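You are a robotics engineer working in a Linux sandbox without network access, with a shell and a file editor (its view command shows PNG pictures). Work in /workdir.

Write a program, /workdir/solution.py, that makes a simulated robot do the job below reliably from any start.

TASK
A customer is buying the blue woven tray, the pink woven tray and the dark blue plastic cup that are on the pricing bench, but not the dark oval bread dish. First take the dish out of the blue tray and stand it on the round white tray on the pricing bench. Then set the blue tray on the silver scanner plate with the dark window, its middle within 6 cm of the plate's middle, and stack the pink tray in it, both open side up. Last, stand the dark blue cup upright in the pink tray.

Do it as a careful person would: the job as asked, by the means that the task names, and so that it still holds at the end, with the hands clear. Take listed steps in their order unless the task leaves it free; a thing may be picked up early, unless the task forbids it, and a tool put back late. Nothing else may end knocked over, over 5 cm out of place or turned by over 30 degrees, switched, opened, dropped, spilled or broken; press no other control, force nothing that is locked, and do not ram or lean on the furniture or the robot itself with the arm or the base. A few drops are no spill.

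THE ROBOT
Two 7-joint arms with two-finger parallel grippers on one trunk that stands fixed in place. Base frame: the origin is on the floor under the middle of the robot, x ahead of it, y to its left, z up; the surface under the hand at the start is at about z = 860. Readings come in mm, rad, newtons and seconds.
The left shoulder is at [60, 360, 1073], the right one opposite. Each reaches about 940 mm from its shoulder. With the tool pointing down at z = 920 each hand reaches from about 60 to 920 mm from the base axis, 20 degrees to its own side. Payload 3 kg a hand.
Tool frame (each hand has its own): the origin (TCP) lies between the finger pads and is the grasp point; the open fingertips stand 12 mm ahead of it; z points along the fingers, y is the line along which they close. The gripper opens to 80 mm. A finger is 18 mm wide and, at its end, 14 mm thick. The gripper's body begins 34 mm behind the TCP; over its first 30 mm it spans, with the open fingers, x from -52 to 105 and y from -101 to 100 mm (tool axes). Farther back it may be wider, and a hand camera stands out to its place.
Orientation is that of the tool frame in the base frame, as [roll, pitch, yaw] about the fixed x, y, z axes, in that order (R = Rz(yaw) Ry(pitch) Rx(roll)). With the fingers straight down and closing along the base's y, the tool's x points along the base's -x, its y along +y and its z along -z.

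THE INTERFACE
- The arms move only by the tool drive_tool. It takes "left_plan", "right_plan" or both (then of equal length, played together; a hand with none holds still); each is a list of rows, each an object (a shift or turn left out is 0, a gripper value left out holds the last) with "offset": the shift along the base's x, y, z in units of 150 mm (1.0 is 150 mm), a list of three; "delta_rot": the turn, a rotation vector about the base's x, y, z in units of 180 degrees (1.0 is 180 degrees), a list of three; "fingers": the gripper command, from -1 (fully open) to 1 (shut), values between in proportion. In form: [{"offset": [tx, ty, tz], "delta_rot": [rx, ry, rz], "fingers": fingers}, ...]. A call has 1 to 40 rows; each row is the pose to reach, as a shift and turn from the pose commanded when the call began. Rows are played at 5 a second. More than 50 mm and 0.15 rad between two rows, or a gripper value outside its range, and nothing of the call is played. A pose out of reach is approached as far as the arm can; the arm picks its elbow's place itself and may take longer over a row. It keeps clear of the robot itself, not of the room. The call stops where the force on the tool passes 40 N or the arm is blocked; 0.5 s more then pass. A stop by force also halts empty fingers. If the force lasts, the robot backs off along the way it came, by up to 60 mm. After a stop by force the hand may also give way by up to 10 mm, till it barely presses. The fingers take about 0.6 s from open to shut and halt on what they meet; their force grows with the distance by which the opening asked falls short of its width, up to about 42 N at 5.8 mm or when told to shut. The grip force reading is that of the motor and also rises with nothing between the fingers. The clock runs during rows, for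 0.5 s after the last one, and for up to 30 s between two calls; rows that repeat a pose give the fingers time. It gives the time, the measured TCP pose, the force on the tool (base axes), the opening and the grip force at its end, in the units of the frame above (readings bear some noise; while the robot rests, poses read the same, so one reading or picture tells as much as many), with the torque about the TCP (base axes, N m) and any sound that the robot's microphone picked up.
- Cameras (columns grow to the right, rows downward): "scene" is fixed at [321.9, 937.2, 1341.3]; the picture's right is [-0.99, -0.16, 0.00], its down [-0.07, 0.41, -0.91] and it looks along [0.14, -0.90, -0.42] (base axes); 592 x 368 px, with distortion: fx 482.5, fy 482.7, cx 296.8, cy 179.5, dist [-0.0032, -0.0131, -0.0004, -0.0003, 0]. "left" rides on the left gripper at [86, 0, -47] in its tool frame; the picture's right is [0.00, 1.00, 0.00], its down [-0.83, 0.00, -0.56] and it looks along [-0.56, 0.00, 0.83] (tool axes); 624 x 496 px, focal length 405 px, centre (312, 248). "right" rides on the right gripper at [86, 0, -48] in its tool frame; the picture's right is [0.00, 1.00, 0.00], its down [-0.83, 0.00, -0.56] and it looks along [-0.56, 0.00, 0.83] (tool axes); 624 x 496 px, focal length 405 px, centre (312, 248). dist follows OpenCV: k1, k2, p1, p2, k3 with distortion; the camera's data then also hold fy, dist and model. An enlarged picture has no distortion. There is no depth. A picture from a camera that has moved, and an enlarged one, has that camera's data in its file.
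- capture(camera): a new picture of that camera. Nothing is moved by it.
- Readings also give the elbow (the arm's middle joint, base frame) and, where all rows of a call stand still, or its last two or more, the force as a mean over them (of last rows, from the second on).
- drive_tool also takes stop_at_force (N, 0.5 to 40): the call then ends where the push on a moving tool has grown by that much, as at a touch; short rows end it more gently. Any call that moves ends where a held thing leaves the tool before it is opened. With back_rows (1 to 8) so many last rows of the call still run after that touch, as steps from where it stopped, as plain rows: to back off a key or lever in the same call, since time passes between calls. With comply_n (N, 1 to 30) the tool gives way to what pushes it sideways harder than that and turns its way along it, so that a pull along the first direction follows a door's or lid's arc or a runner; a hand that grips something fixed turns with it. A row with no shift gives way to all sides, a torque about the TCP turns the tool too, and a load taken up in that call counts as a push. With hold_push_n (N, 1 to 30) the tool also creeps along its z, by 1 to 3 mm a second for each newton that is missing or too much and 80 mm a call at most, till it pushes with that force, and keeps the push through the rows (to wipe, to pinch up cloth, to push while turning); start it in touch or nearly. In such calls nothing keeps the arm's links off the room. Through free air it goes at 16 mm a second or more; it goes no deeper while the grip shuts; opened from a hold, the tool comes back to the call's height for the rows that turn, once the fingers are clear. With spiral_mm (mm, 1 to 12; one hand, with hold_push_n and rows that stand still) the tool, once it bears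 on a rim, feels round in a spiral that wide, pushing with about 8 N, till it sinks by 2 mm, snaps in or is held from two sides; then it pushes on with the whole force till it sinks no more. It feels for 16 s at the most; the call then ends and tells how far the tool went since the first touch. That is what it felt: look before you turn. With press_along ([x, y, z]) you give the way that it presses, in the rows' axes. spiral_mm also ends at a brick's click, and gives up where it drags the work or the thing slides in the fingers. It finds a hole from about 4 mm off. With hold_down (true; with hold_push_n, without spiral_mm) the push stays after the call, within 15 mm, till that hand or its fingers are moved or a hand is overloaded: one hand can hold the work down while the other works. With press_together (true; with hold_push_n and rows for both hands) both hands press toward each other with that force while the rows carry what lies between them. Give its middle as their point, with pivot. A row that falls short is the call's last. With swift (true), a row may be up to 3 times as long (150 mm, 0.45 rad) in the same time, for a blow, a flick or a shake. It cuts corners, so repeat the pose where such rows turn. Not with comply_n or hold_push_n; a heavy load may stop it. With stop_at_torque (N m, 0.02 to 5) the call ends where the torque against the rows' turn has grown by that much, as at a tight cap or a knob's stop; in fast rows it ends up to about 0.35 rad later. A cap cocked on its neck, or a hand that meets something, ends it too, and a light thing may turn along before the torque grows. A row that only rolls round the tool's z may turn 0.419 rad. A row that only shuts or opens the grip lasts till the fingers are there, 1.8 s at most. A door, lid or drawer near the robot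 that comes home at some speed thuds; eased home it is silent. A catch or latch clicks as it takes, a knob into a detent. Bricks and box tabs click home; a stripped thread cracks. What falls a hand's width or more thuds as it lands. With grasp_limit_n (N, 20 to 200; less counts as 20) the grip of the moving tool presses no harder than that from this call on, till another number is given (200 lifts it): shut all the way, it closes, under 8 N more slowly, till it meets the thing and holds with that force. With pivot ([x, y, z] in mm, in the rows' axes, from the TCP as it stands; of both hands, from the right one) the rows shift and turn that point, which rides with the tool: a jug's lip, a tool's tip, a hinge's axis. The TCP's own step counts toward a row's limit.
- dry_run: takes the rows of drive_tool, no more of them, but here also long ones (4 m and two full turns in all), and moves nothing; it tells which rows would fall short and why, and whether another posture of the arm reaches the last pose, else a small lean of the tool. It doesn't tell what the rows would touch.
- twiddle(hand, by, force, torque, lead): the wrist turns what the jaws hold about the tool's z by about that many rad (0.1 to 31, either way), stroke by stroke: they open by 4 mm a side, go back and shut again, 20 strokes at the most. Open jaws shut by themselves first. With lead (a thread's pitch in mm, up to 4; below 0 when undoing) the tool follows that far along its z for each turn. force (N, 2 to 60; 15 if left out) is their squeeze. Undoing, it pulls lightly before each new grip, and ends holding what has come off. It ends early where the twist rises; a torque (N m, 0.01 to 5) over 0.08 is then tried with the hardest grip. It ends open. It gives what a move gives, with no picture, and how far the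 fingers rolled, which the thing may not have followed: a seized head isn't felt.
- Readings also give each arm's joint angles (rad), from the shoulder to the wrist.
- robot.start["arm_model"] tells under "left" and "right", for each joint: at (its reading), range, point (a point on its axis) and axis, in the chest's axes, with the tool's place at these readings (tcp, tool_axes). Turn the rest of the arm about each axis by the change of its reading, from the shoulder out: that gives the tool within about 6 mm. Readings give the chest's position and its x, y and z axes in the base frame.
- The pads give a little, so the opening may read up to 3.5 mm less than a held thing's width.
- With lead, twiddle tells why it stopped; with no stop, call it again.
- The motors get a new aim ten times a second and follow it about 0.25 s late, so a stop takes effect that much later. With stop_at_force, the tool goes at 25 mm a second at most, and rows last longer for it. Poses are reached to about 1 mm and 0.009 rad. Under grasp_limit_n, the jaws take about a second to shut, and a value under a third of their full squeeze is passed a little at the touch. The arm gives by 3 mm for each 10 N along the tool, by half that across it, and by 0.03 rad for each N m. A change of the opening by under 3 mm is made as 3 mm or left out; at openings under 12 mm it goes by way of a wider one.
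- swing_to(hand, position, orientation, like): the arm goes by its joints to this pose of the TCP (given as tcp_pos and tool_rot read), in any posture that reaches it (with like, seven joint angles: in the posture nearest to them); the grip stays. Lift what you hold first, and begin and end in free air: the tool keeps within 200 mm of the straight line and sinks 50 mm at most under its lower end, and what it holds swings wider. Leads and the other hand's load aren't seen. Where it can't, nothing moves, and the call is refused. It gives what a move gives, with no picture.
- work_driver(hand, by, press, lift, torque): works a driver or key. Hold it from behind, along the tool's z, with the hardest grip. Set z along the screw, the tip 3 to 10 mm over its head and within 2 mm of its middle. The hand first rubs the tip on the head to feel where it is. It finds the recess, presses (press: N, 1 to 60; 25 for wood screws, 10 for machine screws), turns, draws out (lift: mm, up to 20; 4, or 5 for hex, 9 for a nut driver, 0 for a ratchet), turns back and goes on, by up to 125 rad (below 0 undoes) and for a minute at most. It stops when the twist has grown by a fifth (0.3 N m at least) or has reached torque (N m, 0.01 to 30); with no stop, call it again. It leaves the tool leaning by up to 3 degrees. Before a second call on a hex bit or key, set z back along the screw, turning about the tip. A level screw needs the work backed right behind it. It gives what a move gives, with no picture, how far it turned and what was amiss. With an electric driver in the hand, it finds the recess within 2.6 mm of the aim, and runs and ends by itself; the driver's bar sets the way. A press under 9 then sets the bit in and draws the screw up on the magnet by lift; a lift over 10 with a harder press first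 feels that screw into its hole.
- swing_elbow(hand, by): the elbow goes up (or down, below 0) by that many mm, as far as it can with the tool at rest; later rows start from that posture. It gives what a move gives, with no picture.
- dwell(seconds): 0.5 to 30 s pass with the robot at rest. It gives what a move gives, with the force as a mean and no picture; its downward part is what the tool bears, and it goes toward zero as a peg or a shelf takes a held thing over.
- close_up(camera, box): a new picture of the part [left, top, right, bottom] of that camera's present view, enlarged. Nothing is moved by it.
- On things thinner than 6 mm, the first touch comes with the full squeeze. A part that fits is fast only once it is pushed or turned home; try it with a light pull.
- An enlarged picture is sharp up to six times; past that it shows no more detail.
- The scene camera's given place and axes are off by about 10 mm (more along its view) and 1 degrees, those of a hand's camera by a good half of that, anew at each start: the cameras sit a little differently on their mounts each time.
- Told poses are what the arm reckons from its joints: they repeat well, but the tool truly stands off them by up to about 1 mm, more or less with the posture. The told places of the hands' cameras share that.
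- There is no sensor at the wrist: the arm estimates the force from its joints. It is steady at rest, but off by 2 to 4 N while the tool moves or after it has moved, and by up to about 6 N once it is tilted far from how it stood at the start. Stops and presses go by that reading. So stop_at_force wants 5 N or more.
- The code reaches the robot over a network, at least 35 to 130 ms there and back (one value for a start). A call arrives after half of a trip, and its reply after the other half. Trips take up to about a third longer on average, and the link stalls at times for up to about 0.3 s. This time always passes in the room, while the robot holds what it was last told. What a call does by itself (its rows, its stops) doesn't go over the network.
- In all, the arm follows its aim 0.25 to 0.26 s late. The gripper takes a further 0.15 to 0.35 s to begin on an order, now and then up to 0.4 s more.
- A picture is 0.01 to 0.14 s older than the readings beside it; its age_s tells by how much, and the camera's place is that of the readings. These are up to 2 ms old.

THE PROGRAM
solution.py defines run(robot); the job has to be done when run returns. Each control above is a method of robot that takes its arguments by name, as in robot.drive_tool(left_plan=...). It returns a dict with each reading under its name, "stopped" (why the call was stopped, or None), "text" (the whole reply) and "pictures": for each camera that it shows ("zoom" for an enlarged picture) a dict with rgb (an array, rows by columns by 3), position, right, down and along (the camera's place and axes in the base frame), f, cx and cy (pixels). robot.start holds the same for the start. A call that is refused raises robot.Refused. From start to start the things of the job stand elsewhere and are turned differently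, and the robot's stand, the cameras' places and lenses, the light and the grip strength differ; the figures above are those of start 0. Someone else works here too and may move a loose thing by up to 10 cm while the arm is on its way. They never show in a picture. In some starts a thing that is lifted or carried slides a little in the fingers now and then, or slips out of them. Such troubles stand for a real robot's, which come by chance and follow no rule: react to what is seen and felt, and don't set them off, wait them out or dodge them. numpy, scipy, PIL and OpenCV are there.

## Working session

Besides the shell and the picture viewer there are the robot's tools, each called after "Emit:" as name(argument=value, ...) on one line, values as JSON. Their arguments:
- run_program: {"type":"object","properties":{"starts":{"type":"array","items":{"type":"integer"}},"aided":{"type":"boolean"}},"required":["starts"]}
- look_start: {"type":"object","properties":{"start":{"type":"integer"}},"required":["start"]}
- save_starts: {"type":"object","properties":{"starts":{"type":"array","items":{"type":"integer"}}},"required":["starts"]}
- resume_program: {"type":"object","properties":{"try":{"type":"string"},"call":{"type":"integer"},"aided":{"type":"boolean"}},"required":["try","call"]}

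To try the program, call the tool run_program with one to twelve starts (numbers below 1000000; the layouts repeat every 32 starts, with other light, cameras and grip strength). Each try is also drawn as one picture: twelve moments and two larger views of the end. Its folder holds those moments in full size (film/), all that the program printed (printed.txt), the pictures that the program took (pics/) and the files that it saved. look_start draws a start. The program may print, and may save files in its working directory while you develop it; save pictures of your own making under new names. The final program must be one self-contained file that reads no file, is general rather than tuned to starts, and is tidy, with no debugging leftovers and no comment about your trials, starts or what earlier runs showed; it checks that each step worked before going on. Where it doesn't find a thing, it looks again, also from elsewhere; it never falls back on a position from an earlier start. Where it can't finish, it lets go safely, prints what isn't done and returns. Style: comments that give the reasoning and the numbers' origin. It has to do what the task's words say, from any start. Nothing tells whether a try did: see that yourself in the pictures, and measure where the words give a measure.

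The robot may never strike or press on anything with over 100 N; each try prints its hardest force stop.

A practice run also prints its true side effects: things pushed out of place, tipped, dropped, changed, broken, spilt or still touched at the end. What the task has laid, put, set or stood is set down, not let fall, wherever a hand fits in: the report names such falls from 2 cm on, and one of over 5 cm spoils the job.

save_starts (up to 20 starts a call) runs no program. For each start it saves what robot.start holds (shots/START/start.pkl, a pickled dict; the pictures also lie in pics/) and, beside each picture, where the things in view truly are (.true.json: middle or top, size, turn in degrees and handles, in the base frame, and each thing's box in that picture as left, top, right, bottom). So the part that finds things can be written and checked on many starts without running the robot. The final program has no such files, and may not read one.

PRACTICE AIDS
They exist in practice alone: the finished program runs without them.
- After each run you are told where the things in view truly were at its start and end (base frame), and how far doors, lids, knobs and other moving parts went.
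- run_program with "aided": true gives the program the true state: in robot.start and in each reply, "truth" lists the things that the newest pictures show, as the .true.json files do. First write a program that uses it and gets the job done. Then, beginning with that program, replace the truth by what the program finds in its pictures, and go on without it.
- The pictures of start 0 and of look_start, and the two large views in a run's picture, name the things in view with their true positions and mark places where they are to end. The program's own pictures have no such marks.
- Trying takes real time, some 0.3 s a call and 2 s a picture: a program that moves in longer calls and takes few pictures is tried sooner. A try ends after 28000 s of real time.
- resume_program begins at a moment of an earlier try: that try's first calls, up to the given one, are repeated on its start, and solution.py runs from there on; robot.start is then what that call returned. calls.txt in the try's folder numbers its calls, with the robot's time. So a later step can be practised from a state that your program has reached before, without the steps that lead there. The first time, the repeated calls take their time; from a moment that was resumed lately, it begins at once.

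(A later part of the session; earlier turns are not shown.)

```bash
cd /workdir/dev; cat p5_job.py; cat devlog.py; cat build.sh
```

```text
# ---------------------------------------------------------------- keeping track of the things

AREA = (200, -750, 1000, 750)   # the part of the bench that the arms can work on
VESSEL = {"dish": "round", "pink": "blue", "cup": "pink"}   # what goes into what


def convincing(fit):
    """Shadows take up to a third of a true outline's edges; a false one finds under half."""
    return fit.shown > 0.3 and fit.support > 0.6


class Scene:
    """Where the things are, as last seen. What is not to be found has no pose."""

    def __init__(self, plate):
        self.plate = plate
        self.poses = {}

    def sights(self, name, views):
        """The views, masked for the things that reach higher than this one and so can hide it."""
        bodies = {other: place(pose, SHAPES[other].corners) for other, pose in self.poses.items()}
        top = bodies.pop(name)[:, 2].max() if name in bodies else BENCH + SHAPES[name].height
        return [(view, view.mask([body for body in bodies.values() if body[:, 2].max() > top + 3]))
                for view in views]

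    def ground(self, name, pose):
        """The height of a thing's foot if it stands at this place."""
        if name == "pink" and "blue" in self.poses and apart(pose, self.poses["blue"]) < 30:
            return self.poses["blue"][2, 3] + NEST
        for vessel in ("pink", "blue", "round") if name in ("dish", "cup") else ():
            if vessel in self.poses and apart(pose, self.poses[vessel]) < 120:
                return floor_pose(vessel, self.poses[vessel])[2, 3]
        return PLATE_TOP if apart(pose, self.plate) < 120 else BENCH

    def standing_at(self, name, pose):
        return level_pose(*pose[:2, 3], self.ground(name, pose), yaw_of(pose))

    def refine(self, name, sights, guess):
        """Fit a thing near a guess. It counts as standing unless a free pose fits much better,
        for a free pose can also follow the edge of the thing's shadow."""
        shape = SHAPES[name]
        standing = fit_outline(sights, shape, self.standing_at(name, guess), STANDING)
        if standing.support > 0.75:
            return standing
        free = fit_outline(sights, shape, guess, ANY_POSE)
        return free if free.support > standing.support + 0.25 else standing

    def search(self, name, sights):
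        guesses = standing_guesses(sights, SHAPES[name], BENCH, AREA)
        return max((self.refine(name, sights, guess) for guess in guesses), key=lambda fit: fit.points)

    def update(self, views, held=None):
        """Bring the poses up to date, the tallest things first. Returns the names of those
        that are neither seen nor hidden at their last place."""
        doubtful, stacked = set(), self.is_done("pink")
        for name in ("cup", "dish", "pink", "blue", "round"):
            if name == held:
                continue
            sights, last = self.sights(name, views), self.poses.get(name)
            fit = None if last is None else self.refine(name, sights, last)
            if fit and fit.shown < 0.2 and not (name == "blue" and stacked and not self.is_done("pink")):
                continue   # out of sight: no news
            if not fit or fit.support < 0.8:
                other = self.search(name, sights)
                if convincing(other) and (not fit or other.support > fit.support + 0.1):
                    fit = other
            if fit and convincing(fit):
                self.poses[name] = fit.pose if last is None else turned_like(fit.pose, last, SHAPES[name].period)
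            elif name == "blue" and stacked and "pink" in self.poses:
                # Not to be seen, so it is still under the pink tray, wherever that was pushed.
                self.poses[name] = self.standing_at(name, self.poses["pink"])
            elif not fit or fit.shown > 0.3:
                doubtful.add(name)
                if fit and fit.support < 0.4:
                    del self.poses[name]
        return doubtful

    def has_moved(self, name, pose):
        """Gone from that pose, or further from it than two sightings of a thing at rest differ."""
        corners = SHAPES[name].corners
        return (name not in self.poses
                or np.linalg.norm(place(pose, corners) - place(self.poses[name], corners), axis=1).max() > 12)

    def follow_grip(self, plan, tool, views):
        """The tool's pose in the held thing's frame, or None if the thing is not seen in the fingers.

        Things sag and swing (rad) in the pinch and slide down (mm); mostly a little, at times far."""
        sights, pinch = self.sights(plan.name, views), tool[:3, 3]
        expected = tool @ np.linalg.inv(plan.held)
        for sags, swings, slides in (((0, 0.07, -0.07), (0, 0.07, -0.07), (0,)),
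                                     ((0, 0.2, -0.2), np.linspace(-0.7, 0.7, 9), (0, 12, 24))):
            guesses = [nudged(expected, np.r_[0, 0, -slide, sag * tool[:3, 0] + swing * tool[:3, 1]], pinch)
                       for sag, swing, slide in itertools.product(sags, swings, slides)]
            fits = [fit_outline(sights, SHAPES[plan.name], guess, IN_GRIP, pivot=pinch) for guess in guesses]
            best = max(fits, key=lambda fit: fit.points * (1.15 if fit is fits[0] else 1))
            if best.support > 0.7:
                break
        self.poses[plan.name] = best.pose
        return np.linalg.inv(best.pose) @ tool if best.support > 0.55 else None

    def is_done(self, name):
        if name not in self.poses or VESSEL.get(name, name) not in self.poses:
            return False
        pose, below = self.poses[name], self.poses[VESSEL[name]] if name in VESSEL else self.plate
        x, y, z = np.abs(place(np.linalg.inv(below), pose[:3, 3]))
        in_place = {
            "dish": np.hypot(x, y) < 35,   # further out, its foot climbs the round tray's wall
            "blue": np.hypot(x, y) < 57,   # the task's 60 mm, less what vision may be off
            "pink": np.hypot(x, y) < 15 and abs(wrap(yaw_of(pose) - yaw_of(below), 180)) < 6,
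            "cup": x < 120 and y < 80,     # on the tray's floor
        }[name]
        return in_place and z < NEST + 10 and tilt_of(pose) < 5


# ---------------------------------------------------------------- the job

STEPS = {
    "dish": "stand the bread dish on the round white tray",
    "blue": "set the blue tray on the scanner plate",
    "pink": "stack the pink tray in the blue one",
    "cup": "stand the cup in the pink tray",
}
TOUCH = 15.0    # N: well over the force reading's drift of 6 N, far under anything that harms
LANDING = 25.0  # N: that, and what it takes for a wall to turn in the pinch as its thing lands
ROUNDS = 16     # four moves do the job; the rest is for putting aside and for setbacks


class Setback(Exception):
    """Something did not go as planned; a new survey decides how to go on."""


def overview(hand, middle):
    """From 600 mm up a picture spans 920 mm, so the two hands cover the counter between them.

    The hand is not sent further out than 440 mm, where the arm is nearly straight at this height."""
    eye = np.array([min(middle[0] - 320, 440), middle[1] + 100 + 300 * SIDE[hand], 1460])
    return looking_at(eye, (middle[0] - 140, eye[1], BENCH), 0)


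def watching(hand, point, busy=()):
    """Looking at a point from the hand's own side, 330 mm clear of the places where the other is busy."""
    side = SIDE[hand]
    y = side * (max(side * spot[1] for spot in (point, *busy)) + 330)
    return looking_at(np.array([np.clip(point[0] - 150, 330, 500), np.clip(y, -600, 500), 1420]), point, -50 * side)


def lookout(plan):
    """Where the free hand waits and watches the goal."""
    return watching(OTHER[plan.hand], plan.goal[:3, 3], [plan.pick[:3, 3]])


class Job:
    def __init__(self, robot):
        self.arms = Arms(robot)
        self.scene = None
        self.failed = []      # picks that ended in a setback
        self.fallen = set()   # things that slipped and have not been set down since
        self.trail = []       # the way that the held thing has come

    # ---- looking

    def look_from(self, poses):
        if not self.arms.move_both({hand: [pose] for hand, pose in poses.items()}, opening=80):
            for hand, pose in poses.items():   # one arm's trouble has halted both
                if not self.arms.move(hand, [pose], opening=80):
                    self.arms.reset_posture(hand)
                    self.arms.move(hand, [pose], opening=80)
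        return [self.arms.look(hand) for hand in poses]

    def find_window(self):
        """The plate's window, sought in front of the robot and then further round."""
        for middle in ((760, -100), (850, 100), (850, -250), (620, 0)):
            views = self.look_from({hand: overview(hand, middle) for hand in HANDS})
            # One picture at a time, for the cameras do not agree yet.
            fits = [fit_outline(sights, WINDOW, guess, STANDING)
                    for sights in ([(view, view.mask([]))] for view in views)
                    for guess in standing_guesses(sights, WINDOW, PLATE_TOP, AREA)]
            fit = max(fits, key=lambda fit: fit.points)
            if fit.shown > 0.6 and fit.support > 0.7:
                return level_pose(*fit.pose[:3, 3], wrap(yaw_of(fit.pose), 180))
        raise Setback("the scanner plate is not to be seen")

    def calibrate_cameras(self):
        """Show each camera the window from afar and from two bearings; returns the plate's pose.

        The window is seen off the picture's middle, which tells the camera's roll from its own turn."""
        window, found = self.find_window(), []
        middle = window[:3, 3]
        for hand in HANDS:
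            views = []
            for aside, askance in ((-35, -110), (25, 110)):
                bearing = heading(middle - SHOULDER[hand]) + aside * SIDE[hand]
                point = middle + askance * SIDE[hand] * direction(bearing + 90)
                poses = [looking_at(middle - back * direction(bearing) + 330 * UP, point, bearing)
                         for back in range(230, 430, 20)]
                views += self.look_from({hand: next((p for p in poses if within_reach(hand, p)), poses[-1])})
            views += self.look_from({hand: overview(hand, middle)})
            self.arms.mount[hand], plate = calibrate(views, window)
            found.append(plate)
        return blend(*found, 0.5)

    def survey(self):
        """Find all things afresh, looking again from elsewhere while one is missing."""
        scene, middle = self.scene, self.scene.plate[:3, 3]
        views = self.look_from({hand: overview(hand, middle) for hand in HANDS})
        for hand in filter(self.arms.is_wound_up, HANDS):
            self.arms.reset_posture(hand)
            self.arms.move(hand, [overview(hand, middle)])
        for offset in ((-150, 0), (-250, 400), (0, 300), None):
            if len(scene.poses) < len(SHAPES):
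                scene.update(views)   # what stands in what is known only after a first pass
            doubtful = scene.update(views)
            if not (doubtful and offset):
                break
            views += self.look_from({hand: watching(hand, middle + (offset[0], offset[1] * SIDE[hand], 0))
                                     for hand in HANDS})
        scene.poses = {name: pose for name, pose in scene.poses.items() if name not in doubtful}

    def look_round(self, held=None):
        views = [self.arms.look(hand) for hand in HANDS]
        grip = held and self.scene.follow_grip(held, self.arms.measured(held.hand), views)
        if held and grip is None:
            raise Setback(f"the {SHAPES[held.name].label} is not where the fingers should hold it")
        self.scene.update(views, held=held and held.name)
        return grip

    # ---- one move of one thing

    def choose(self, name):
        """The best plan for a step that the arm can follow. Picks like ones that failed cost more."""
        for needed in (name, VESSEL.get(name, name)):
            if needed not in self.scene.poses:
                raise Setback(f"the {SHAPES[needed].label} is not to be seen")

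        def cost(option):
            pick = option[2].pick
            return option[0] + 1.5 * sum(apart(pick, old) < 40 and np.linalg.norm(rotation_between(pick, old)) < 0.8
                                         for old in self.failed)

        for choices in (direct_choices, halfway_choices):
            for _, planner, plan in sorted(choices(name, self.scene.plate, self.scene.poses), key=cost):
                route, hover = planner.route(plan, planner.pose), backed_off(plan.pick)
                if route and self.arms.can_follow(plan.hand, lookout(plan), [
                        in_air(plan.hand, hover), hover, plan.pick, *route[:-1:len(route) // 20 + 1], route[-1], plan.put]):
                    return plan, planner.target
        raise Setback(f"no clear grip on the {SHAPES[name].label} is in reach")

    def pick_up(self, plan):
        """Go in along the fingers, pinch and lift. Anything may be moved meanwhile, so look twice:
        from above all things, and with the fingertips 10 mm over the rim."""
        arms, scene, hand, name = self.arms, self.scene, plan.hand, plan.name
        label, planned = SHAPES[name].label, dict(scene.poses)
        hover = backed_off(plan.pick)
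        if not (arms.move_both({hand: [in_air(hand, hover)], OTHER[hand]: [lookout(plan)]})
                and arms.move(hand, [hover], opening=OPEN)):
            raise Setback(f"the hand was stopped on its way to the {label}")
        for distance in (SHAPES[name].height - SHAPES[name].pinch[1] + 24, 0):
            self.look_round()
            for other, pose in planned.items():
                if scene.has_moved(other, pose):
                    raise Setback(f"the {SHAPES[other].label} is no longer where it was")
            pick = scene.poses[name] @ np.linalg.inv(planned[name]) @ plan.pick
            if not arms.move(hand, [backed_off(pick, distance)], GENTLE, stop_at_force=TOUCH):
                raise Setback(f"the fingers met something at the {label}")
        arms.set_fingers(hand, 0)
        if not arms.holds(hand):
            raise Setback(f"the fingers missed the {label}")
        self.trail = [pick]
        self.carry(plan, [shifted(scene.poses[name] @ plan.held, 30 * UP)], SLOW)

    def carry(self, plan, keys, pace, may_end_short=0.0, **options):
        arms, label = self.arms, SHAPES[plan.name].label
        arms.move(plan.hand, keys, pace, **options)
        if not arms.holds(plan.hand):
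            self.fallen.add(plan.name)
            raise Setback(f"the {label} slipped out of the fingers")
        left = [np.linalg.norm(key[:3, 3] - arms.aim[plan.hand][:3, 3]) for key in keys]
        self.trail += keys[:np.argmin(left) + 1]
        if left[-1] > may_end_short + 5:
            raise Setback(f"the {label} was held up on its way")

    def bring(self, plan, target):
        """Carry the held thing over its goal, looking again at both after every long way."""
        scene, name = self.scene, plan.name
        for _ in range(4):
            known = dict(scene.poses)
            plan = replace(plan, cost=0, pick=self.arms.aim[plan.hand], held=self.look_round(plan))
            if VESSEL.get(name, name) not in scene.poses and not target.aside:
                raise Setback(f"the {SHAPES[VESSEL[name]].label} is no longer where it was")
            poses = {**known, **scene.poses}
            target = replace(target, goals=[(0, plan.goal)]) if target.aside else target_for(name, scene.plate, poses)
            planner = Planner(scene.plate, poses, name, target)
            plan = planner.with_ending(plan, SPARE / 2) or planner.with_ending(plan, 0)
            route = plan and planner.route(plan, poses[name])
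            if not route:
                break
            self.carry(plan, route, GENTLE)
            if apart(plan.goal, poses[name]) <= NEAR:
                return plan
        raise Setback(f"there is no clear way for the {SHAPES[name].label}")

    def set_down(self, plan):
        level = plan.goal @ plan.held
        # Stay level for as long as the gripper's low corner allows: it rises 1.7 mm a degree of roll.
        roll = np.degrees(np.linalg.norm(rotation_between(level, plan.put)))
        low = shifted(level, (plan.put[2, 3] - level[2, 3] + 1.7 * roll + PRESS) * UP)
        # A thing that has slid down in the pinch lands early, and after a stop the hand yields 10 mm.
        self.carry(plan, [low, plan.put], SLOW, may_end_short=20, stop_at_force=LANDING)
        self.let_go(plan.hand, level)
        self.scene.poses[plan.name] = plan.goal
        self.fallen.discard(plan.name)

    def put_back(self, plan):
        """Return the held thing the way it came; if that fails too, lower it till it stands."""
        arms, hand, pick = self.arms, plan.hand, self.trail[0]
        if not arms.move(hand, [arms.aim[hand]] + self.trail[:0:-1], GENTLE):
            pick = shifted(arms.aim[hand], (pick[2, 3] - arms.aim[hand][2, 3]) * UP)
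        arms.move(hand, [pick], SLOW, stop_at_force=LANDING)
        self.scene.poses[plan.name] = pick @ np.linalg.inv(plan.held)

    def let_go(self, hand, along):
        """Open and leave along the wall, so that the rim cannot catch on the outer pad."""
        self.arms.set_fingers(hand, OPEN)
        clear = shifted(self.arms.aim[hand], -BACK_OFF * along[:3, 2])
        self.arms.move(hand, [clear], GENTLE)
        self.arms.move(hand, [in_air(hand, self.arms.aim[hand])])

    def move_thing(self, plan, target):
        try:
            self.pick_up(plan)
            self.set_down(self.bring(plan, target))
        except (Setback, self.arms.robot.Refused):
            self.failed.append(plan.pick)
            if self.arms.holds(plan.hand):
                self.put_back(plan)
            self.let_go(plan.hand, self.arms.aim[plan.hand])
            raise

    # ---- the whole

    def to_do(self):
        """The steps not seen to be done. What fell into its place is set down again properly,
        except for the pink tray, which no finger can take out of the blue one."""
        return [name for name in STEPS
                if not (self.scene and self.scene.is_done(name)) or name in self.fallen - {"pink"}]

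    def work(self):
        self.scene = Scene(self.calibrate_cameras())
        self.survey()
        for _ in range(ROUNDS):
            if not self.to_do():
                return
            try:
                self.move_thing(*self.choose(self.to_do()[0]))
            except (Setback, self.arms.robot.Refused) as setback:
                print(f"Setback: {setback}.")
            self.survey()


def run(robot):
    job = Job(robot)
    try:
        job.work()
    except (Setback, robot.Refused) as reason:
        print(f"Stopped: {reason}.")
    for name in job.to_do():
        print(f"Not done: {STEPS[name]}.")
    if not job.to_do():
        print("All done.")


# ======== dev logging
import builtins, pickle, traceback, time as _time
np.set_printoptions(precision=1, suppress=True, linewidth=200)
def log(*a): builtins.print(*a, file=open("out.txt", "a"))
def print(*a): log("PRINT", *a); builtins.print(*a)
def P(T): return "(%.1f %.1f %.1f y%.1f t%.1f)" % (*T[:3, 3], yaw_of(T), tilt_of(T))
SHOTS = []; TRUTH = {}; SPY = []
def _truth(x):
    for t in x.get("truth") or []:
        n = {"bread dish": "dish", "round tray": "round", "plastic cup": "cup", "woven tray": "tray"}.get(t["name"])
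        if not n or t["centre"][1] > 720: continue
        v = (*t["centre"], t["foot_top_z"][0], t["yaw"] + (90 if n == "tray" else 0), t["tilt"])
        TRUTH.setdefault(n, {})[v] = None
class Spy:
    def __init__(s, r): s.r = r; s.start = r.start; s.Refused = r.Refused; s.n = 0; s.last = r.start; SPY.append(s)
    def __getattr__(s, k):
        f = getattr(s.r, k)
        def g(**kw):
            s.n += 1
            try: x = f(**kw)
            except Exception as e:
                log("  REFUSED", k, e); raise
            if k == "dry_run":
                if "short" in x["text"]: log("  #%d dry" % s.n, x["text"][:170])
            elif k == "capture":
                _truth(x); SHOTS.append(dict(n=s.n, cam=kw["camera"], pic=x["pictures"][kw["camera"]], truth=x.get("truth"), read={a: b for a, b in s.last.items() if a not in ("pictures", "text", "truth")}))
            else:
                s.last = x
                if k == "swing_to": log("  #%d swing" % s.n, kw["hand"], x[kw["hand"] + "_joint angles"], x["stopped"])
                for h in HANDS:
                    if h + "_plan" in kw and (x[h + "_tcp_pos"][2] < 1130 or x["stopped"] or "short" in x["text"]):
                        log("  #%d t%.1f %s n%d" % (s.n, x["time_s"], h[0], len(kw[h + "_plan"])), x[h + "_tcp_pos"], "F", x[h + "_contact_force"], "op", x[h + "_opening"], x[h + "_gripper_force"], (x["stopped"] or "")[:110], *[l[:150] for l in x["text"].split("\n") if "sound" in l or "heard" in l or "short" in l])
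            return x
        return g
def _wrap(cls, name, after):
    f = getattr(cls, name)
    def g(self, *a, **k):
        pre = dict(poses=dict(self.poses), plate=self.plate) if cls is Scene else None
        r = f(self, *a, **k); after(self, r, a, k, pre); return r
    setattr(cls, name, g)
_LAST = {}
def _refined(self, r, a, k, pre): _LAST[tuple(r.pose[:3, 3].round(4))] = r
def _updated(self, r, a, k, pre):
    SHOTS.append(dict(update=[v.told for v in a[0]], held=k.get("held"), before=pre["poses"], after=dict(self.poses), plate=self.plate, mount=dict(JOB[0].arms.mount), n=SPY[0].n))
    def one(n):
        if n not in self.poses: return n + " LOST"
        if n in r: return n + " DOUBT"
        if pre["poses"].get(n) is self.poses[n]: return ""
        f = _LAST.get(tuple(self.poses[n][:3, 3].round(4))) or Fit(None, -1, -1, 0); c = place(self.poses[n], UP * SHAPES[n].height / 2)
        s = "%s %.0f,%.0f,%.0f y%.0f t%.0f [%.2f %.2f]" % (n, *c[:2], self.poses[n][2, 3], yaw_of(self.poses[n]), tilt_of(self.poses[n]), f.shown, f.support)
        return s
    log(" see#%d" % SPY[0].n, " | ".join(filter(None, map(one, SHAPES))))
    if TRUTH: log("    true", " | ".join("%s %.0f,%.0f,%.0f y%.0f t%.0f" % (n, v[0], v[1], v[3], v[4], v[5]) for n in TRUTH for v in TRUTH[n] if (n, v) not in _LAST)); _LAST.update({(n, v): 1 for n in TRUTH for v in TRUTH[n]}); TRUTH.clear()
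def _gripped(self, r, a, k, pre):
    if r is None: log(" GRIP LOST"); r = np.linalg.inv(self.poses[a[0].name]) @ a[1]
    d = np.linalg.inv(a[0].held) @ r; T = self.poses[a[0].name]
    SHOTS.append(dict(grip=[v.told for v in a[2]], name=a[0].name, held=a[0].held, tool=a[1], before=pre["poses"], found=r, plate=self.plate, mount=dict(JOB[0].arms.mount), n=SPY[0].n))
    log(" grip", a[0].name, "d", d[:3, 3], np.degrees(Rotation.from_matrix(d[:3, :3]).as_rotvec()), "centre", place(T, UP * SHAPES[a[0].name].height / 2), "y%.1f t%.1f" % (yaw_of(T), tilt_of(T)), "sup %.2f" % fit_outline(self.sights(a[0].name, a[2]), SHAPES[a[0].name], T, IN_GRIP * 1e-3, (3,)).support)
_wrap(Scene, "refine", _refined); _wrap(Scene, "update", _updated); _wrap(Scene, "follow_grip", _gripped)
JOB = []
_wrap(Job, "__init__", lambda s, r, a, k, p: JOB.append(s))
_wrap(Job, "calibrate_cameras", lambda s, r, a, k, p: log("plate", P(r), {h: (m[:3], np.degrees(m[3:]) * 10) for h, m in s.arms.mount.items()}))
_wrap(Job, "choose", lambda s, r, a, k, p: log("PLAN", r[0].name, r[0].hand, "c%.1f" % r[0].cost, "pick", P(r[0].pick), "goal", P(r[0].goal), "put", P(r[0].put), "ASIDE" * r[1].aside))
_wrap(Job, "bring", lambda s, r, a, k, p: log(" final goal", P(r.goal), "put", P(r.put)))
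_run = run
def run(robot):
    t = _time.process_time()
    try: _run(Spy(robot))
    except Exception:
        log(traceback.format_exc()); builtins.print("CRASH")
    finally:
        log("cpu", _time.process_time() - t); pickle.dump(SHOTS, open("shots.pkl", "wb"))
#!/bin/bash
cd /workdir/dev
cat p1_geom.py p2_vision.py p3_arms.py p4_plan.py p5_job.py > ../solution.py
[ "$1" = dev ] && cat devlog.py >> ../solution.py
python3 -m py_compile ../solution.py && wc -l ../solution.py
```

Emit:
run_program(starts=[6,14,16,18,21,22,23,24], aided=true)

```text
start 6: the program ran to its end; ended at 191 s after 117 calls; force stops 0; side effects: none; picture: runs/014_start6/film.png
truly, at the start (base frame, mm): bread dish middle [550.0, -410.0, 898.0], turned 0.0 degrees; round tray middle [425.0, -107.0, 876.0], turned -12.0 degrees; woven tray middle [550.0, -410.0, 891.0], turned -90.0 degrees; scanner plate top [710.0, -100.0, 862.0], turned -90.0 degrees; woven tray middle [616.0, 252.0, 891.0], turned -72.0 degrees; plastic cup middle [313.0, 206.0, 910.0], turned -155.0 degrees; new tray top [616.0, 252.0, 864.0], turned -72.0 degrees; print key middle [863.0, -428.0, 949.0], slid to -0.0 (shut 0.0, open 3.0); ticket printer middle [915.0, -390.0, 902.0], turned -90.0 degrees; printer lid middle [966.0, -390.0, 958.0], turned to -0.0 degrees (shut 0.0, open 95.0); barcode scanner trigger middle [956.0, 75.0, 985.0], turned to -0.0 degrees (shut 0.0, open 12.0); label roll middle [954.0, -390.0, 910.0], turned -90.0 degrees; delivery docket middle [750.0, -630.0, 860.0], turned -86.0 degrees; barcode scanner middle [990.0, 75.0, 956.0], turned -90.0 degrees
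truly, at the end (base frame, mm): bread dish middle [403.0, -105.0, 897.0], turned 90.0 degrees; round tray middle [425.0, -107.0, 876.0], turned -12.0 degrees; woven tray middle [714.0, -103.0, 894.0], turned -165.0 degrees; scanner plate top [710.0, -100.0, 862.0], turned -90.0 degrees; woven tray middle [714.0, -103.0, 899.0], turned 15.0 degrees; plastic cup middle [715.0, -103.0, 922.0], turned -52.0 degrees; new tray top [714.0, -103.0, 872.0], turned 15.0 degrees
truly, parts that move: print key slides from 0 (shut) to 3 (open) mm: -0 at the start, -0 to -0 on the way, -0 at the end; printer lid turns from 0 (shut) to 95 (open) degrees: -0 at the start, -0 to -0 on the way, -0 at the end; barcode scanner trigger turns from 0 (shut) to 12 (open) degrees: -0 at the start, -0 to -0 on the way, -0 at the end; price checker switch turns from -12 (shut) to 12 (open) degrees: 12 at the start, 12 to 12 on the way, 12 at the end; clear key slides from 0 (shut) to 3 (open) mm: -0 at the start, -0 to -0 on the way, -0 at the end
All done.

start 14: the program ran to its end; ended at 734 s after 412 calls; force stops 0; side effects: none; picture: runs/014_start14/film.png
truly, at the start (base frame, mm): bread dish middle [600.0, -360.0, 898.0], turned 0.0 degrees; round tray middle [486.0, -70.0, 876.0], turned 93.0 degrees; woven tray middle [600.0, -360.0, 891.0], turned -90.0 degrees; scanner plate top [760.0, -50.0, 862.0], turned -90.0 degrees; woven tray middle [668.0, 473.0, 891.0], turned 159.0 degrees; plastic cup middle [379.0, 432.0, 910.0], turned 41.0 degrees; new tray top [668.0, 473.0, 864.0], turned 159.0 degrees
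truly, at the end (base frame, mm): bread dish middle [464.0, -68.0, 897.0], turned 90.0 degrees; round tray middle [486.0, -70.0, 876.0], turned 93.0 degrees; woven tray middle [758.0, -4.0, 894.0], turned 0.0 degrees; scanner plate top [760.0, -50.0, 862.0], turned -90.0 degrees; woven tray middle [707.0, 459.0, 892.0], turned -180.0 degrees; plastic cup middle [371.0, 438.0, 910.0], turned 35.0 degrees; new tray top [707.0, 459.0, 864.0], turned -180.0 degrees
truly, parts that move: barcode scanner trigger turns from 0 (shut) to 12 (open) degrees: -0 at the start, -0 to -0 on the way, -0 at the end; price checker switch turns from -12 (shut) to 12 (open) degrees: 12 at the start, 12 to 12 on the way, 12 at the end; print key slides from 0 (shut) to 3 (open) mm: -0 at the start, -0 to -0 on the way, -0 at the end; printer lid turns from 0 (shut) to 95 (open) degrees: -0 at the start, -0 to -0 on the way, -0 at the end; clear key slides from 0 (shut) to 3 (open) mm: -0 at the start, -0 to -0 on the way, -0 at the end; second label chest drawer slides from 0 (shut) to 655 (open) mm: 0 at the start, 0 to 0 on the way, 0 at the end
Setback: the dark blue cup is not where the fingers should hold it.
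Setback: the dark blue cup is not where the fingers should hold it.
Setback: the dark blue cup is not where the fingers should hold it.
Setback: the dark blue cup is not where the fingers should hold it.
Setback: the dark blue cup is not where the fingers should hold it.
Setback: the dark blue cup is not where the fingers should hold it.
Setback: the dark blue cup is not where the fingers should hold it.
Setback: the dark blue cup is not where the fingers should hold it.
Setback: the dark blue cup is not where the fingers should hold it.
Setback: the dark blue cup is not where the fingers should hold it.
Setback: the dark blue cup is not where the fingers should hold it.
Setback: the dark blue cup is not where the fingers should hold it.
Setback: the dark blue cup is not where the fingers should hold it.
Setback: the dark blue cup is not where the fingers should hold it.
Not done: stand the cup in the pink tray.

start 16: the program ran to its end; ended at 171 s after 115 calls; force stops 0; side effects: none; picture: runs/014_start16/film.png
truly, at the start (base frame, mm): bread dish middle [550.0, -360.0, 898.0], turned 0.0 degrees; round tray middle [400.0, -50.0, 876.0], turned -90.0 degrees; woven tray middle [550.0, -360.0, 891.0], turned -90.0 degrees; scanner plate top [710.0, -50.0, 862.0], turned -90.0 degrees; woven tray middle [695.0, 464.0, 891.0], turned 23.0 degrees; plastic cup middle [361.0, 335.0, 910.0], turned 135.0 degrees; new tray top [695.0, 464.0, 864.0], turned 23.0 degrees; print key middle [863.0, -378.0, 949.0], slid to -0.0 (shut 0.0, open 3.0); promotion sticker middle [592.0, -545.0, 861.0], turned -94.0 degrees; backing card middle [590.0, -580.0, 860.0], turned -94.0 degrees; lid middle [1005.0, 300.0, 1027.0], turned -80.0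 degrees
truly, at the end (base frame, mm): bread dish middle [383.0, -50.0, 897.0], turned 90.0 degrees; round tray middle [400.0, -50.0, 876.0], turned -90.0 degrees; woven tray middle [712.0, -48.0, 894.0], turned 0.0 degrees; scanner plate top [710.0, -50.0, 862.0], turned -90.0 degrees; woven tray middle [712.0, -48.0, 898.0], turned 0.0 degrees; plastic cup middle [713.0, -48.0, 921.0], turned 165.0 degrees; new tray top [713.0, -48.0, 871.0], turned 0.0 degrees
truly, parts that move: print key slides from 0 (shut) to 3 (open) mm: -0 at the start, -0 to -0 on the way, -0 at the end; barcode scanner trigger turns from 0 (shut) to 12 (open) degrees: -0 at the start, -0 to -0 on the way, -0 at the end; price checker switch turns from -12 (shut) to 12 (open) degrees: 12 at the start, 12 to 12 on the way, 12 at the end; printer lid turns from 0 (shut) to 95 (open) degrees: -0 at the start, -0 to -0 on the way, -0 at the end; clear key slides from 0 (shut) to 3 (open) mm: -0 at the start, -0 to -0 on the way, -0 at the end
All done.

start 18: the program ran to its end; ended at 185 s after 116 calls; force stops 0; side effects: none; picture: runs/014_start18/film.png
truly, at the start (base frame, mm): bread dish middle [650.0, -310.0, 898.0], turned 0.0 degrees; round tray middle [467.0, 1.0, 876.0], turned -15.0 degrees; woven tray middle [650.0, -310.0, 891.0], turned -90.0 degrees; scanner plate top [810.0, 0.0, 862.0], turned -90.0 degrees; woven tray middle [785.0, 448.0, 891.0], turned -69.0 degrees; plastic cup middle [452.0, 370.0, 910.0], turned -116.0 degrees; new tray top [785.0, 448.0, 864.0], turned -69.0 degrees; promotion sticker middle [692.0, -495.0, 861.0], turned -94.0 degrees; backing card middle [690.0, -530.0, 860.0], turned -94.0 degrees;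 print key middle [963.0, -328.0, 949.0], slid to -0.0 (shut 0.0, open 3.0)
truly, at the end (base frame, mm): bread dish middle [461.0, 3.0, 897.0], turned 90.0 degrees; round tray middle [467.0, 1.0, 876.0], turned -15.0 degrees; woven tray middle [797.0, 1.0, 893.0], turned 0.0 degrees; scanner plate top [810.0, 0.0, 862.0], turned -90.0 degrees; woven tray middle [797.0, 1.0, 898.0], turned 0.0 degrees; plastic cup middle [772.0, -1.0, 921.0], turned -116.0 degrees; new tray top [797.0, 1.0, 871.0], turned 0.0 degrees
truly, parts that move: print key slides from 0 (shut) to 3 (open) mm: -0 at the start, -0 to -0 on the way, -0 at the end; barcode scanner trigger turns from 0 (shut) to 12 (open) degrees: -0 at the start, -0 to -0 on the way, -0 at the end; price checker switch turns from -12 (shut) to 12 (open) degrees: 12 at the start, 12 to 12 on the way, 12 at the end; printer lid turns from 0 (shut) to 95 (open) degrees: -0 at the start, -0 to -0 on the way, -0 at the end; clear key slides from 0 (shut) to 3 (open) mm: -0 at the start, -0 to -0 on the way, -0 at the end; left stock cupboard door turns from 0 (shut) to 108 (open) degrees: 0 at the start, 0 to 0 on the way, 0 at the end; top label chest drawer slides from 0 (shut) to 655 (open) mm: 0 at the start, 0 to 0 on the way, 0 at the end; second label chest drawer slides from 0 (shut) to 655 (open) mm: 0 at the start, 0 to 0 on the way, 0 at the end
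All done.

start 21: the program ran to its end; ended at 177 s after 115 calls; force stops 0; side effects: none; picture: runs/014_start21/film.png
truly, at the start (base frame, mm): bread dish middle [600.0, -460.0, 898.0], turned 0.0 degrees; round tray middle [429.0, -148.0, 876.0], turned 180.0 degrees; woven tray middle [600.0, -460.0, 891.0], turned -90.0 degrees; scanner plate top [760.0, -150.0, 862.0], turned -90.0 degrees; woven tray middle [626.0, 337.0, 891.0], turned -98.0 degrees; plastic cup middle [563.0, 71.0, 910.0], turned 98.0 degrees; new tray top [626.0, 337.0, 864.0], turned -98.0 degrees; print key middle [913.0, -478.0, 949.0], slid to -0.0 (shut 0.0, open 3.0); promotion sticker middle [642.0, -645.0, 861.0], turned -94.0 degrees; backing card middle [640.0, -680.0, 860.0], turned -94.0 degrees; barcode scanner trigger middle [1006.0, 25.0, 985.0], turned to -0.0 degrees (shut 0.0, open 12.0)
truly, at the end (base frame, mm): bread dish middle [418.0, -148.0, 897.0], turned 90.0 degrees; round tray middle [429.0, -148.0, 876.0], turned 180.0 degrees; woven tray middle [762.0, -150.0, 894.0], turned 0.0 degrees; scanner plate top [760.0, -150.0, 862.0], turned -90.0 degrees; woven tray middle [762.0, -150.0, 898.0], turned 0.0 degrees; plastic cup middle [760.0, -148.0, 921.0], turned 96.0 degrees; new tray top [762.0, -150.0, 871.0], turned 0.0 degrees
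truly, parts that move: print key slides from 0 (shut) to 3 (open) mm: -0 at the start, -0 to -0 on the way, -0 at the end; barcode scanner trigger turns from 0 (shut) to 12 (open) degrees: -0 at the start, -0 to -0 on the way, -0 at the end; price checker switch turns from -12 (shut) to 12 (open) degrees: 12 at the start, 12 to 12 on the way, 12 at the end; printer lid turns from 0 (shut) to 95 (open) degrees: -0 at the start, -0 to -0 on the way, -0 at the end; clear key slides from 0 (shut) to 3 (open) mm: -0 at the start, -0 to -0 on the way, -0 at the end; top label chest drawer slides from 0 (shut) to 655 (open) mm: 0 at the start, 0 to 0 on the way, 0 at the end; second label chest drawer slides from 0 (shut) to 655 (open) mm: 0 at the start, 0 to 0 on the way, 0 at the end; third label chest drawer slides from 0 (shut) to 655 (open) mm: 0 at the start, 0 to 0 on the way, 0 at the end
All done.

start 22: the program ran to its end; ended at 206 s after 127 calls; force stops 0; side effects: none; picture: runs/014_start22/film.png
truly, at the start (base frame, mm): bread dish middle [500.0, -460.0, 898.0], turned 0.0 degrees; round tray middle [388.0, -93.0, 876.0], turned 177.0 degrees; woven tray middle [500.0, -460.0, 891.0], turned -90.0 degrees; scanner plate top [660.0, -150.0, 862.0], turned -90.0 degrees; woven tray middle [567.0, 373.0, 891.0], turned -84.0 degrees; plastic cup middle [426.0, 148.0, 910.0], turned 124.0 degrees; new tray top [567.0, 373.0, 864.0], turned -84.0 degrees; barcode scanner trigger middle [906.0, 25.0, 985.0], turned to -0.0 degrees (shut 0.0, open 12.0); lid middle [955.0, 200.0, 1027.0], turned -80.0 degrees; barcode scanner middle [940.0, 25.0, 956.0], turned -90.0 degrees; print key middle [813.0, -478.0, 949.0], slid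 to -0.0 (shut 0.0, open 3.0)
truly, at the end (base frame, mm): bread dish middle [367.0, -92.0, 897.0], turned 90.0 degrees; round tray middle [388.0, -93.0, 876.0], turned 177.0 degrees; woven tray middle [692.0, -149.0, 893.0], turned 0.0 degrees; scanner plate top [660.0, -150.0, 862.0], turned -90.0 degrees; woven tray middle [693.0, -149.0, 899.0], turned -180.0 degrees; plastic cup middle [693.0, -149.0, 922.0], turned 120.0 degrees; new tray top [693.0, -149.0, 872.0], turned -180.0 degrees
truly, parts that move: barcode scanner trigger turns from 0 (shut) to 12 (open) degrees: -0 at the start, -0 to -0 on the way, -0 at the end; print key slides from 0 (shut) to 3 (open) mm: -0 at the start, -0 to -0 on the way, -0 at the end; price checker switch turns from -12 (shut) to 12 (open) degrees: 12 at the start, 12 to 12 on the way, 12 at the end; clear key slides from 0 (shut) to 3 (open) mm: -0 at the start, -0 to -0 on the way, -0 at the end; printer lid turns from 0 (shut) to 95 (open) degrees: -0 at the start, -0 to -0 on the way, -0 at the end
Setback: the dark blue cup is no longer where it was.
All done.

start 23: the program ran to its end; ended at 318 s after 153 calls; force stops 1, the hardest at 46 N; side effects: none; picture: runs/014_start23/film.png
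truly, at the start (base frame, mm): bread dish middle [550.0, -360.0, 898.0], turned 0.0 degrees; round tray middle [400.0, -50.0, 876.0], turned -90.0 degrees; woven tray middle [550.0, -360.0, 891.0], turned -90.0 degrees; scanner plate top [710.0, -50.0, 862.0], turned -90.0 degrees; woven tray middle [659.0, 325.0, 891.0], turned 77.0 degrees; plastic cup middle [334.0, 380.0, 910.0], turned -169.0 degrees; new tray top [659.0, 325.0, 864.0], turned 77.0 degrees; promotion sticker middle [592.0, -545.0, 861.0], turned -94.0 degrees; print key middle [863.0, -378.0, 949.0], slid to -0.0 (shut 0.0, open 3.0)
truly, at the end (base frame, mm): bread dish middle [384.0, -48.0, 897.0], turned 90.0 degrees; round tray middle [400.0, -50.0, 876.0], turned -90.0 degrees; woven tray middle [846.0, -45.0, 916.0], turned -20.0 degrees; scanner plate top [710.0, -50.0, 862.0], turned -90.0 degrees; woven tray middle [544.0, 356.0, 892.0], turned 148.0 degrees; plastic cup middle [334.0, 380.0, 910.0], turned -169.0 degrees; new tray top [544.0, 356.0, 864.0], turned 148.0 degrees
truly, parts that move: print key slides from 0 (shut) to 3 (open) mm: -0 at the start, -0 to -0 on the way, -0 at the end; barcode scanner trigger turns from 0 (shut) to 12 (open) degrees: -0 at the start, -0 to -0 on the way, -0 at the end; price checker switch turns from -12 (shut) to 12 (open) degrees: 12 at the start, 12 to 12 on the way, 12 at the end; printer lid turns from 0 (shut) to 95 (open) degrees: -0 at the start, -0 to -0 on the way, -0 at the end; clear key slides from 0 (shut) to 3 (open) mm: -0 at the start, -0 to -0 on the way, -0 at the end
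Setback: the pink tray was held up on its way.
Setback: no clear grip on the blue tray is in reach.
Setback: no clear grip on the blue tray is in reach.
Setback: no clear grip on the blue tray is in reach.
Setback: no clear grip on the blue tray is in reach.
Setback: no clear grip on the blue tray is in reach.
Setback: no clear grip on the blue tray is in reach.
Setback: no clear grip on the blue tray is in reach.
Setback: no clear grip on the blue tray is in reach.
Setback: no clear grip on the blue tray is in reach.
Setback: no clear grip on the blue tray is in reach.
Setback: no clear grip on the blue tray is in reach.
Setback: no clear grip on the blue tray is in reach.
Not done: set the blue tray on the scanner plate.
Not done: stack the pink tray in the blue one.
Not done: stand the cup in the pink tray.

start 24: the program ran to its end; ended at 210 s after 135 calls; force stops 0; side effects: none; picture: runs/014_start24/film.png
truly, at the start (base frame, mm): bread dish middle [600.0, -410.0, 898.0], turned 0.0 degrees; round tray middle [506.0, -112.0, 876.0], turned 10.0 degrees; woven tray middle [600.0, -410.0, 891.0], turned -90.0 degrees; scanner plate top [760.0, -100.0, 862.0], turned -90.0 degrees; woven tray middle [717.0, 355.0, 891.0], turned 57.0 degrees; plastic cup middle [401.0, 103.0, 910.0], turned 98.0 degrees; new tray top [717.0, 355.0, 864.0], turned 57.0 degrees; promotion sticker middle [642.0, -595.0, 861.0], turned -94.0 degrees; backing card middle [640.0, -630.0, 860.0], turned -94.0 degrees; promotion sticker middle [638.0, -665.0, 861.0], turned -94.0 degrees
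truly, at the end (base frame, mm): bread dish middle [484.0, -111.0, 897.0], turned 90.0 degrees; round tray middle [506.0, -112.0, 876.0], turned 10.0 degrees; woven tray middle [808.0, -99.0, 893.0], turned -173.0 degrees; scanner plate top [760.0, -100.0, 862.0], turned -90.0 degrees; woven tray middle [808.0, -99.0, 899.0], turned 7.0 degrees; plastic cup middle [809.0, -97.0, 922.0], turned 75.0 degrees; new tray top [808.0, -99.0, 872.0], turned 7.0 degrees
truly, parts that move: barcode scanner trigger turns from 0 (shut) to 12 (open) degrees: -0 at the start, -0 to -0 on the way, -0 at the end; price checker switch turns from -12 (shut) to 12 (open) degrees: 12 at the start, 12 to 12 on the way, 12 at the end; print key slides from 0 (shut) to 3 (open) mm: -0 at the start, -0 to -0 on the way, -0 at the end; printer lid turns from 0 (shut) to 95 (open) degrees: -0 at the start, -0 to -0 on the way, -0 at the end; clear key slides from 0 (shut) to 3 (open) mm: -0 at the start, -0 to -0 on the way, -0 at the end; top label chest drawer slides from 0 (shut) to 655 (open) mm: 0 at the start, 0 to 0 on the way, 0 at the end; second label chest drawer slides from 0 (shut) to 655 (open) mm: 0 at the start, 0 to 0 on the way, 0 at the end
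Setback: the blue tray slipped out of the fingers.
All done.
```

```bash
cd /workdir; grep -n "PLAN cup" runs/014_start14/out.txt | head -3; awk '/PLAN cup/{c++} c>=1 && c<=2' runs/014_start14/out.txt | cut -c1-260 | head -40
```

```text
58:PLAN cup left c1.3 pick (372.0 465.1 934.0 y-170.0 t174.5) goal (756.2 -3.4 871.0 y0.0 t0.0) put (750.5 29.4 943.0 y-170.0 t174.5) 
83:PLAN cup left c1.5 pick (371.1 465.9 934.0 y10.0 t174.5) goal (755.9 -3.5 871.0 y-0.0 t0.0) put (750.1 29.3 943.0 y10.0 t174.5) 
108:PLAN cup left c1.5 pick (402.3 455.6 934.0 y130.0 t174.5) goal (756.0 -3.9 871.0 y60.0 t0.0) put (750.2 28.9 943.0 y-170.0 t174.5) 
PLAN cup left c1.3 pick (372.0 465.1 934.0 y-170.0 t174.5) goal (756.2 -3.4 871.0 y0.0 t0.0) put (750.5 29.4 943.0 y-170.0 t174.5) 
  #69 t110.4 l n9 [371.5, 471.7, 1119.8] F [0.2, -0.3, 1.9] op 80.0 0.0 
  #70 t111.8 l n4 [370.7, 471.4, 1004.2] F [-0.7, 0.2, 0.3] op 44.0 0.0 
 see#72 round 486,-71,860 y0 t0 [0.74 1.00] | pink 757,-4,867 y90 t0 [1.00 1.00] | dish 464,-69,863 y90 t0 [1.00 0.82] | cup 378,432,860 y-0 t0 [0.90 0.95]
    true 
  #73 t113.5 l n2 [370.8, 470.1, 983.4] F [-0.6, -0.2, 1.9] op 44.0 0.0 
 see#75 round 486,-71,860 y0 t0 [0.74 1.00] | pink 757,-4,867 y90 t0 [1.00 0.99] | dish 464,-69,863 y90 t0 [1.00 0.82] | cup 378,432,860 y-0 t0 [0.88 0.95]
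    true 
  #76 t116.4 l n3 [371.6, 465.5, 934.5] F [-0.6, -0.1, 1.7] op 44.0 0.1 
  #77 t118.0 l n3 [371.5, 465.5, 934.5] F [-0.7, -0.2, 2.0] op 3.7 30.2 
  #78 t119.3 l n4 [371.7, 465.2, 964.4] F [0.0, -0.4, -0.6] op 3.7 29.3 
 grip cup d [ 0.4 -0.7 -0.2] [ 0.5 -0.5  0.1] centre [377.5 433.4 939.6] y0.0 t0.7 sup 1.00
 see#80 round 486,-71,860 y0 t0 [0.74 1.00] | pink 757,-4,867 y90 t0 [1.00 0.99] | dish 464,-69,863 y90 t0 [1.00 0.82]
    true cup 378,433,890 y40 t0
  #81 t127.6 l n36 [751.2, 27.8, 989.3] F [0.4, 0.5, 0.2] op 3.7 30.0 
 GRIP LOST
 grip cup d [ 0.   0.2 -0.2] [-0.1  0.2 -0. ] centre [757.4  -4.5 964.8] y0.0 t0.4 sup 0.20
  #84 t136.5 l n38 [371.9, 465.2, 964.1] F [-0.2, -0.2, -0.7] op 3.7 29.5 
  #85 t138.4 l n4 [372.3, 465.2, 934.6] F [0.2, 0.3, 0.5] op 3.7 30.4 
  #86 t140.0 l n3 [372.3, 465.2, 934.7] F [0.1, 0.4, 0.5] op 43.7 0.1 
  #87 t141.3 l n4 [371.1, 472.2, 1004.0] F [0.7, 0.2, -0.4] op 43.7 0.1 
  #88 t142.7 l n4 [371.3, 471.7, 1120.5] F [-0.3, 0.6, 0.1] op 43.7 0.1 
PRINT Setback: the dark blue cup is not where the fingers should hold it.
 see#91 round 486,-70,860 y0 t0 [0.72 1.00] | pink 756,-3,867 y90 t0 [0.71 0.90] | dish 464,-67,863 y90 t0 [1.00 0.79] | cup 377,433,860 y-0 t0 [1.00 0.95]
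    true tray 706,458,860 y270 t0 | cup 757,-5,915 y40 t1 | cup 378,433,860 y40 t0
PLAN cup left c1.5 pick (371.1 465.9 934.0 y10.0 t174.5) goal (755.9 -3.5 871.0 y-0.0 t0.0) put (750.1 29.3 943.0 y10.0 t174.5) 
  #93 t151.8 l n24 [369.6, 472.6, 1120.3] F [-0.4, 0.3, 0.4] op 79.7 0.0 
  #94 t153.2 l n4 [370.3, 472.9, 1004.2] F [0.1, 0.3, 1.0] op 43.7 0.0 
 see#96 round 486,-71,860 y0 t0 [0.74 1.00] | pink 757,-4,867 y90 t0 [1.00 0.99] | dish 464,-69,863 y90 t0 [1.00 0.81] | cup 378,434,860 y-0 t0 [0.90 0.95]
    true 
  #97 t154.9 l n2 [370.6, 471.7, 983.8] F [-0.7, -0.4, 2.3] op 43.7 0.0 
 see#99 round 486,-71,860 y0 t0 [0.74 1.00] | pink 758,-4,867 y90 t0 [1.00 0.99] | dish 464,-70,863 y90 t0 [1.00 0.80] | cup 378,434,860 y-0 t0 [0.86 0.97]
    true 
  #100 t157.8 l n3 [371.5, 467.0, 934.4] F [-0.4, 0.0, 1.4] op 43.7 0.0 
  #101 t159.3 l n3 [371.5, 466.9, 934.5] F [-0.1, -0.4, 1.9] op 3.7 30.2 
  #102 t160.7 l n4 [371.9, 467.0, 964.2] F [0.5, 0.2, -0.3] op 3.7 30.1 
 grip cup d [0.3 0.9 0.1] [-0.3 -0.5 -0.1] centre [377.5 435.2 939.8] y0.0 t0.6 sup 1.00
 see#104 round 486,-71,860 y0 t0 [0.74 1.00] | pink 758,-4,867 y90 t0 [1.00 0.99] | dish 464,-70,863 y90 t0 [1.00 0.81]
    true cup 378,435,890 y40 t0
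  #105 t169.6 l n36 [752.7, 27.6, 988.9] F [-0.8, -1.0, 0.8] op 3.7 30.0 
```

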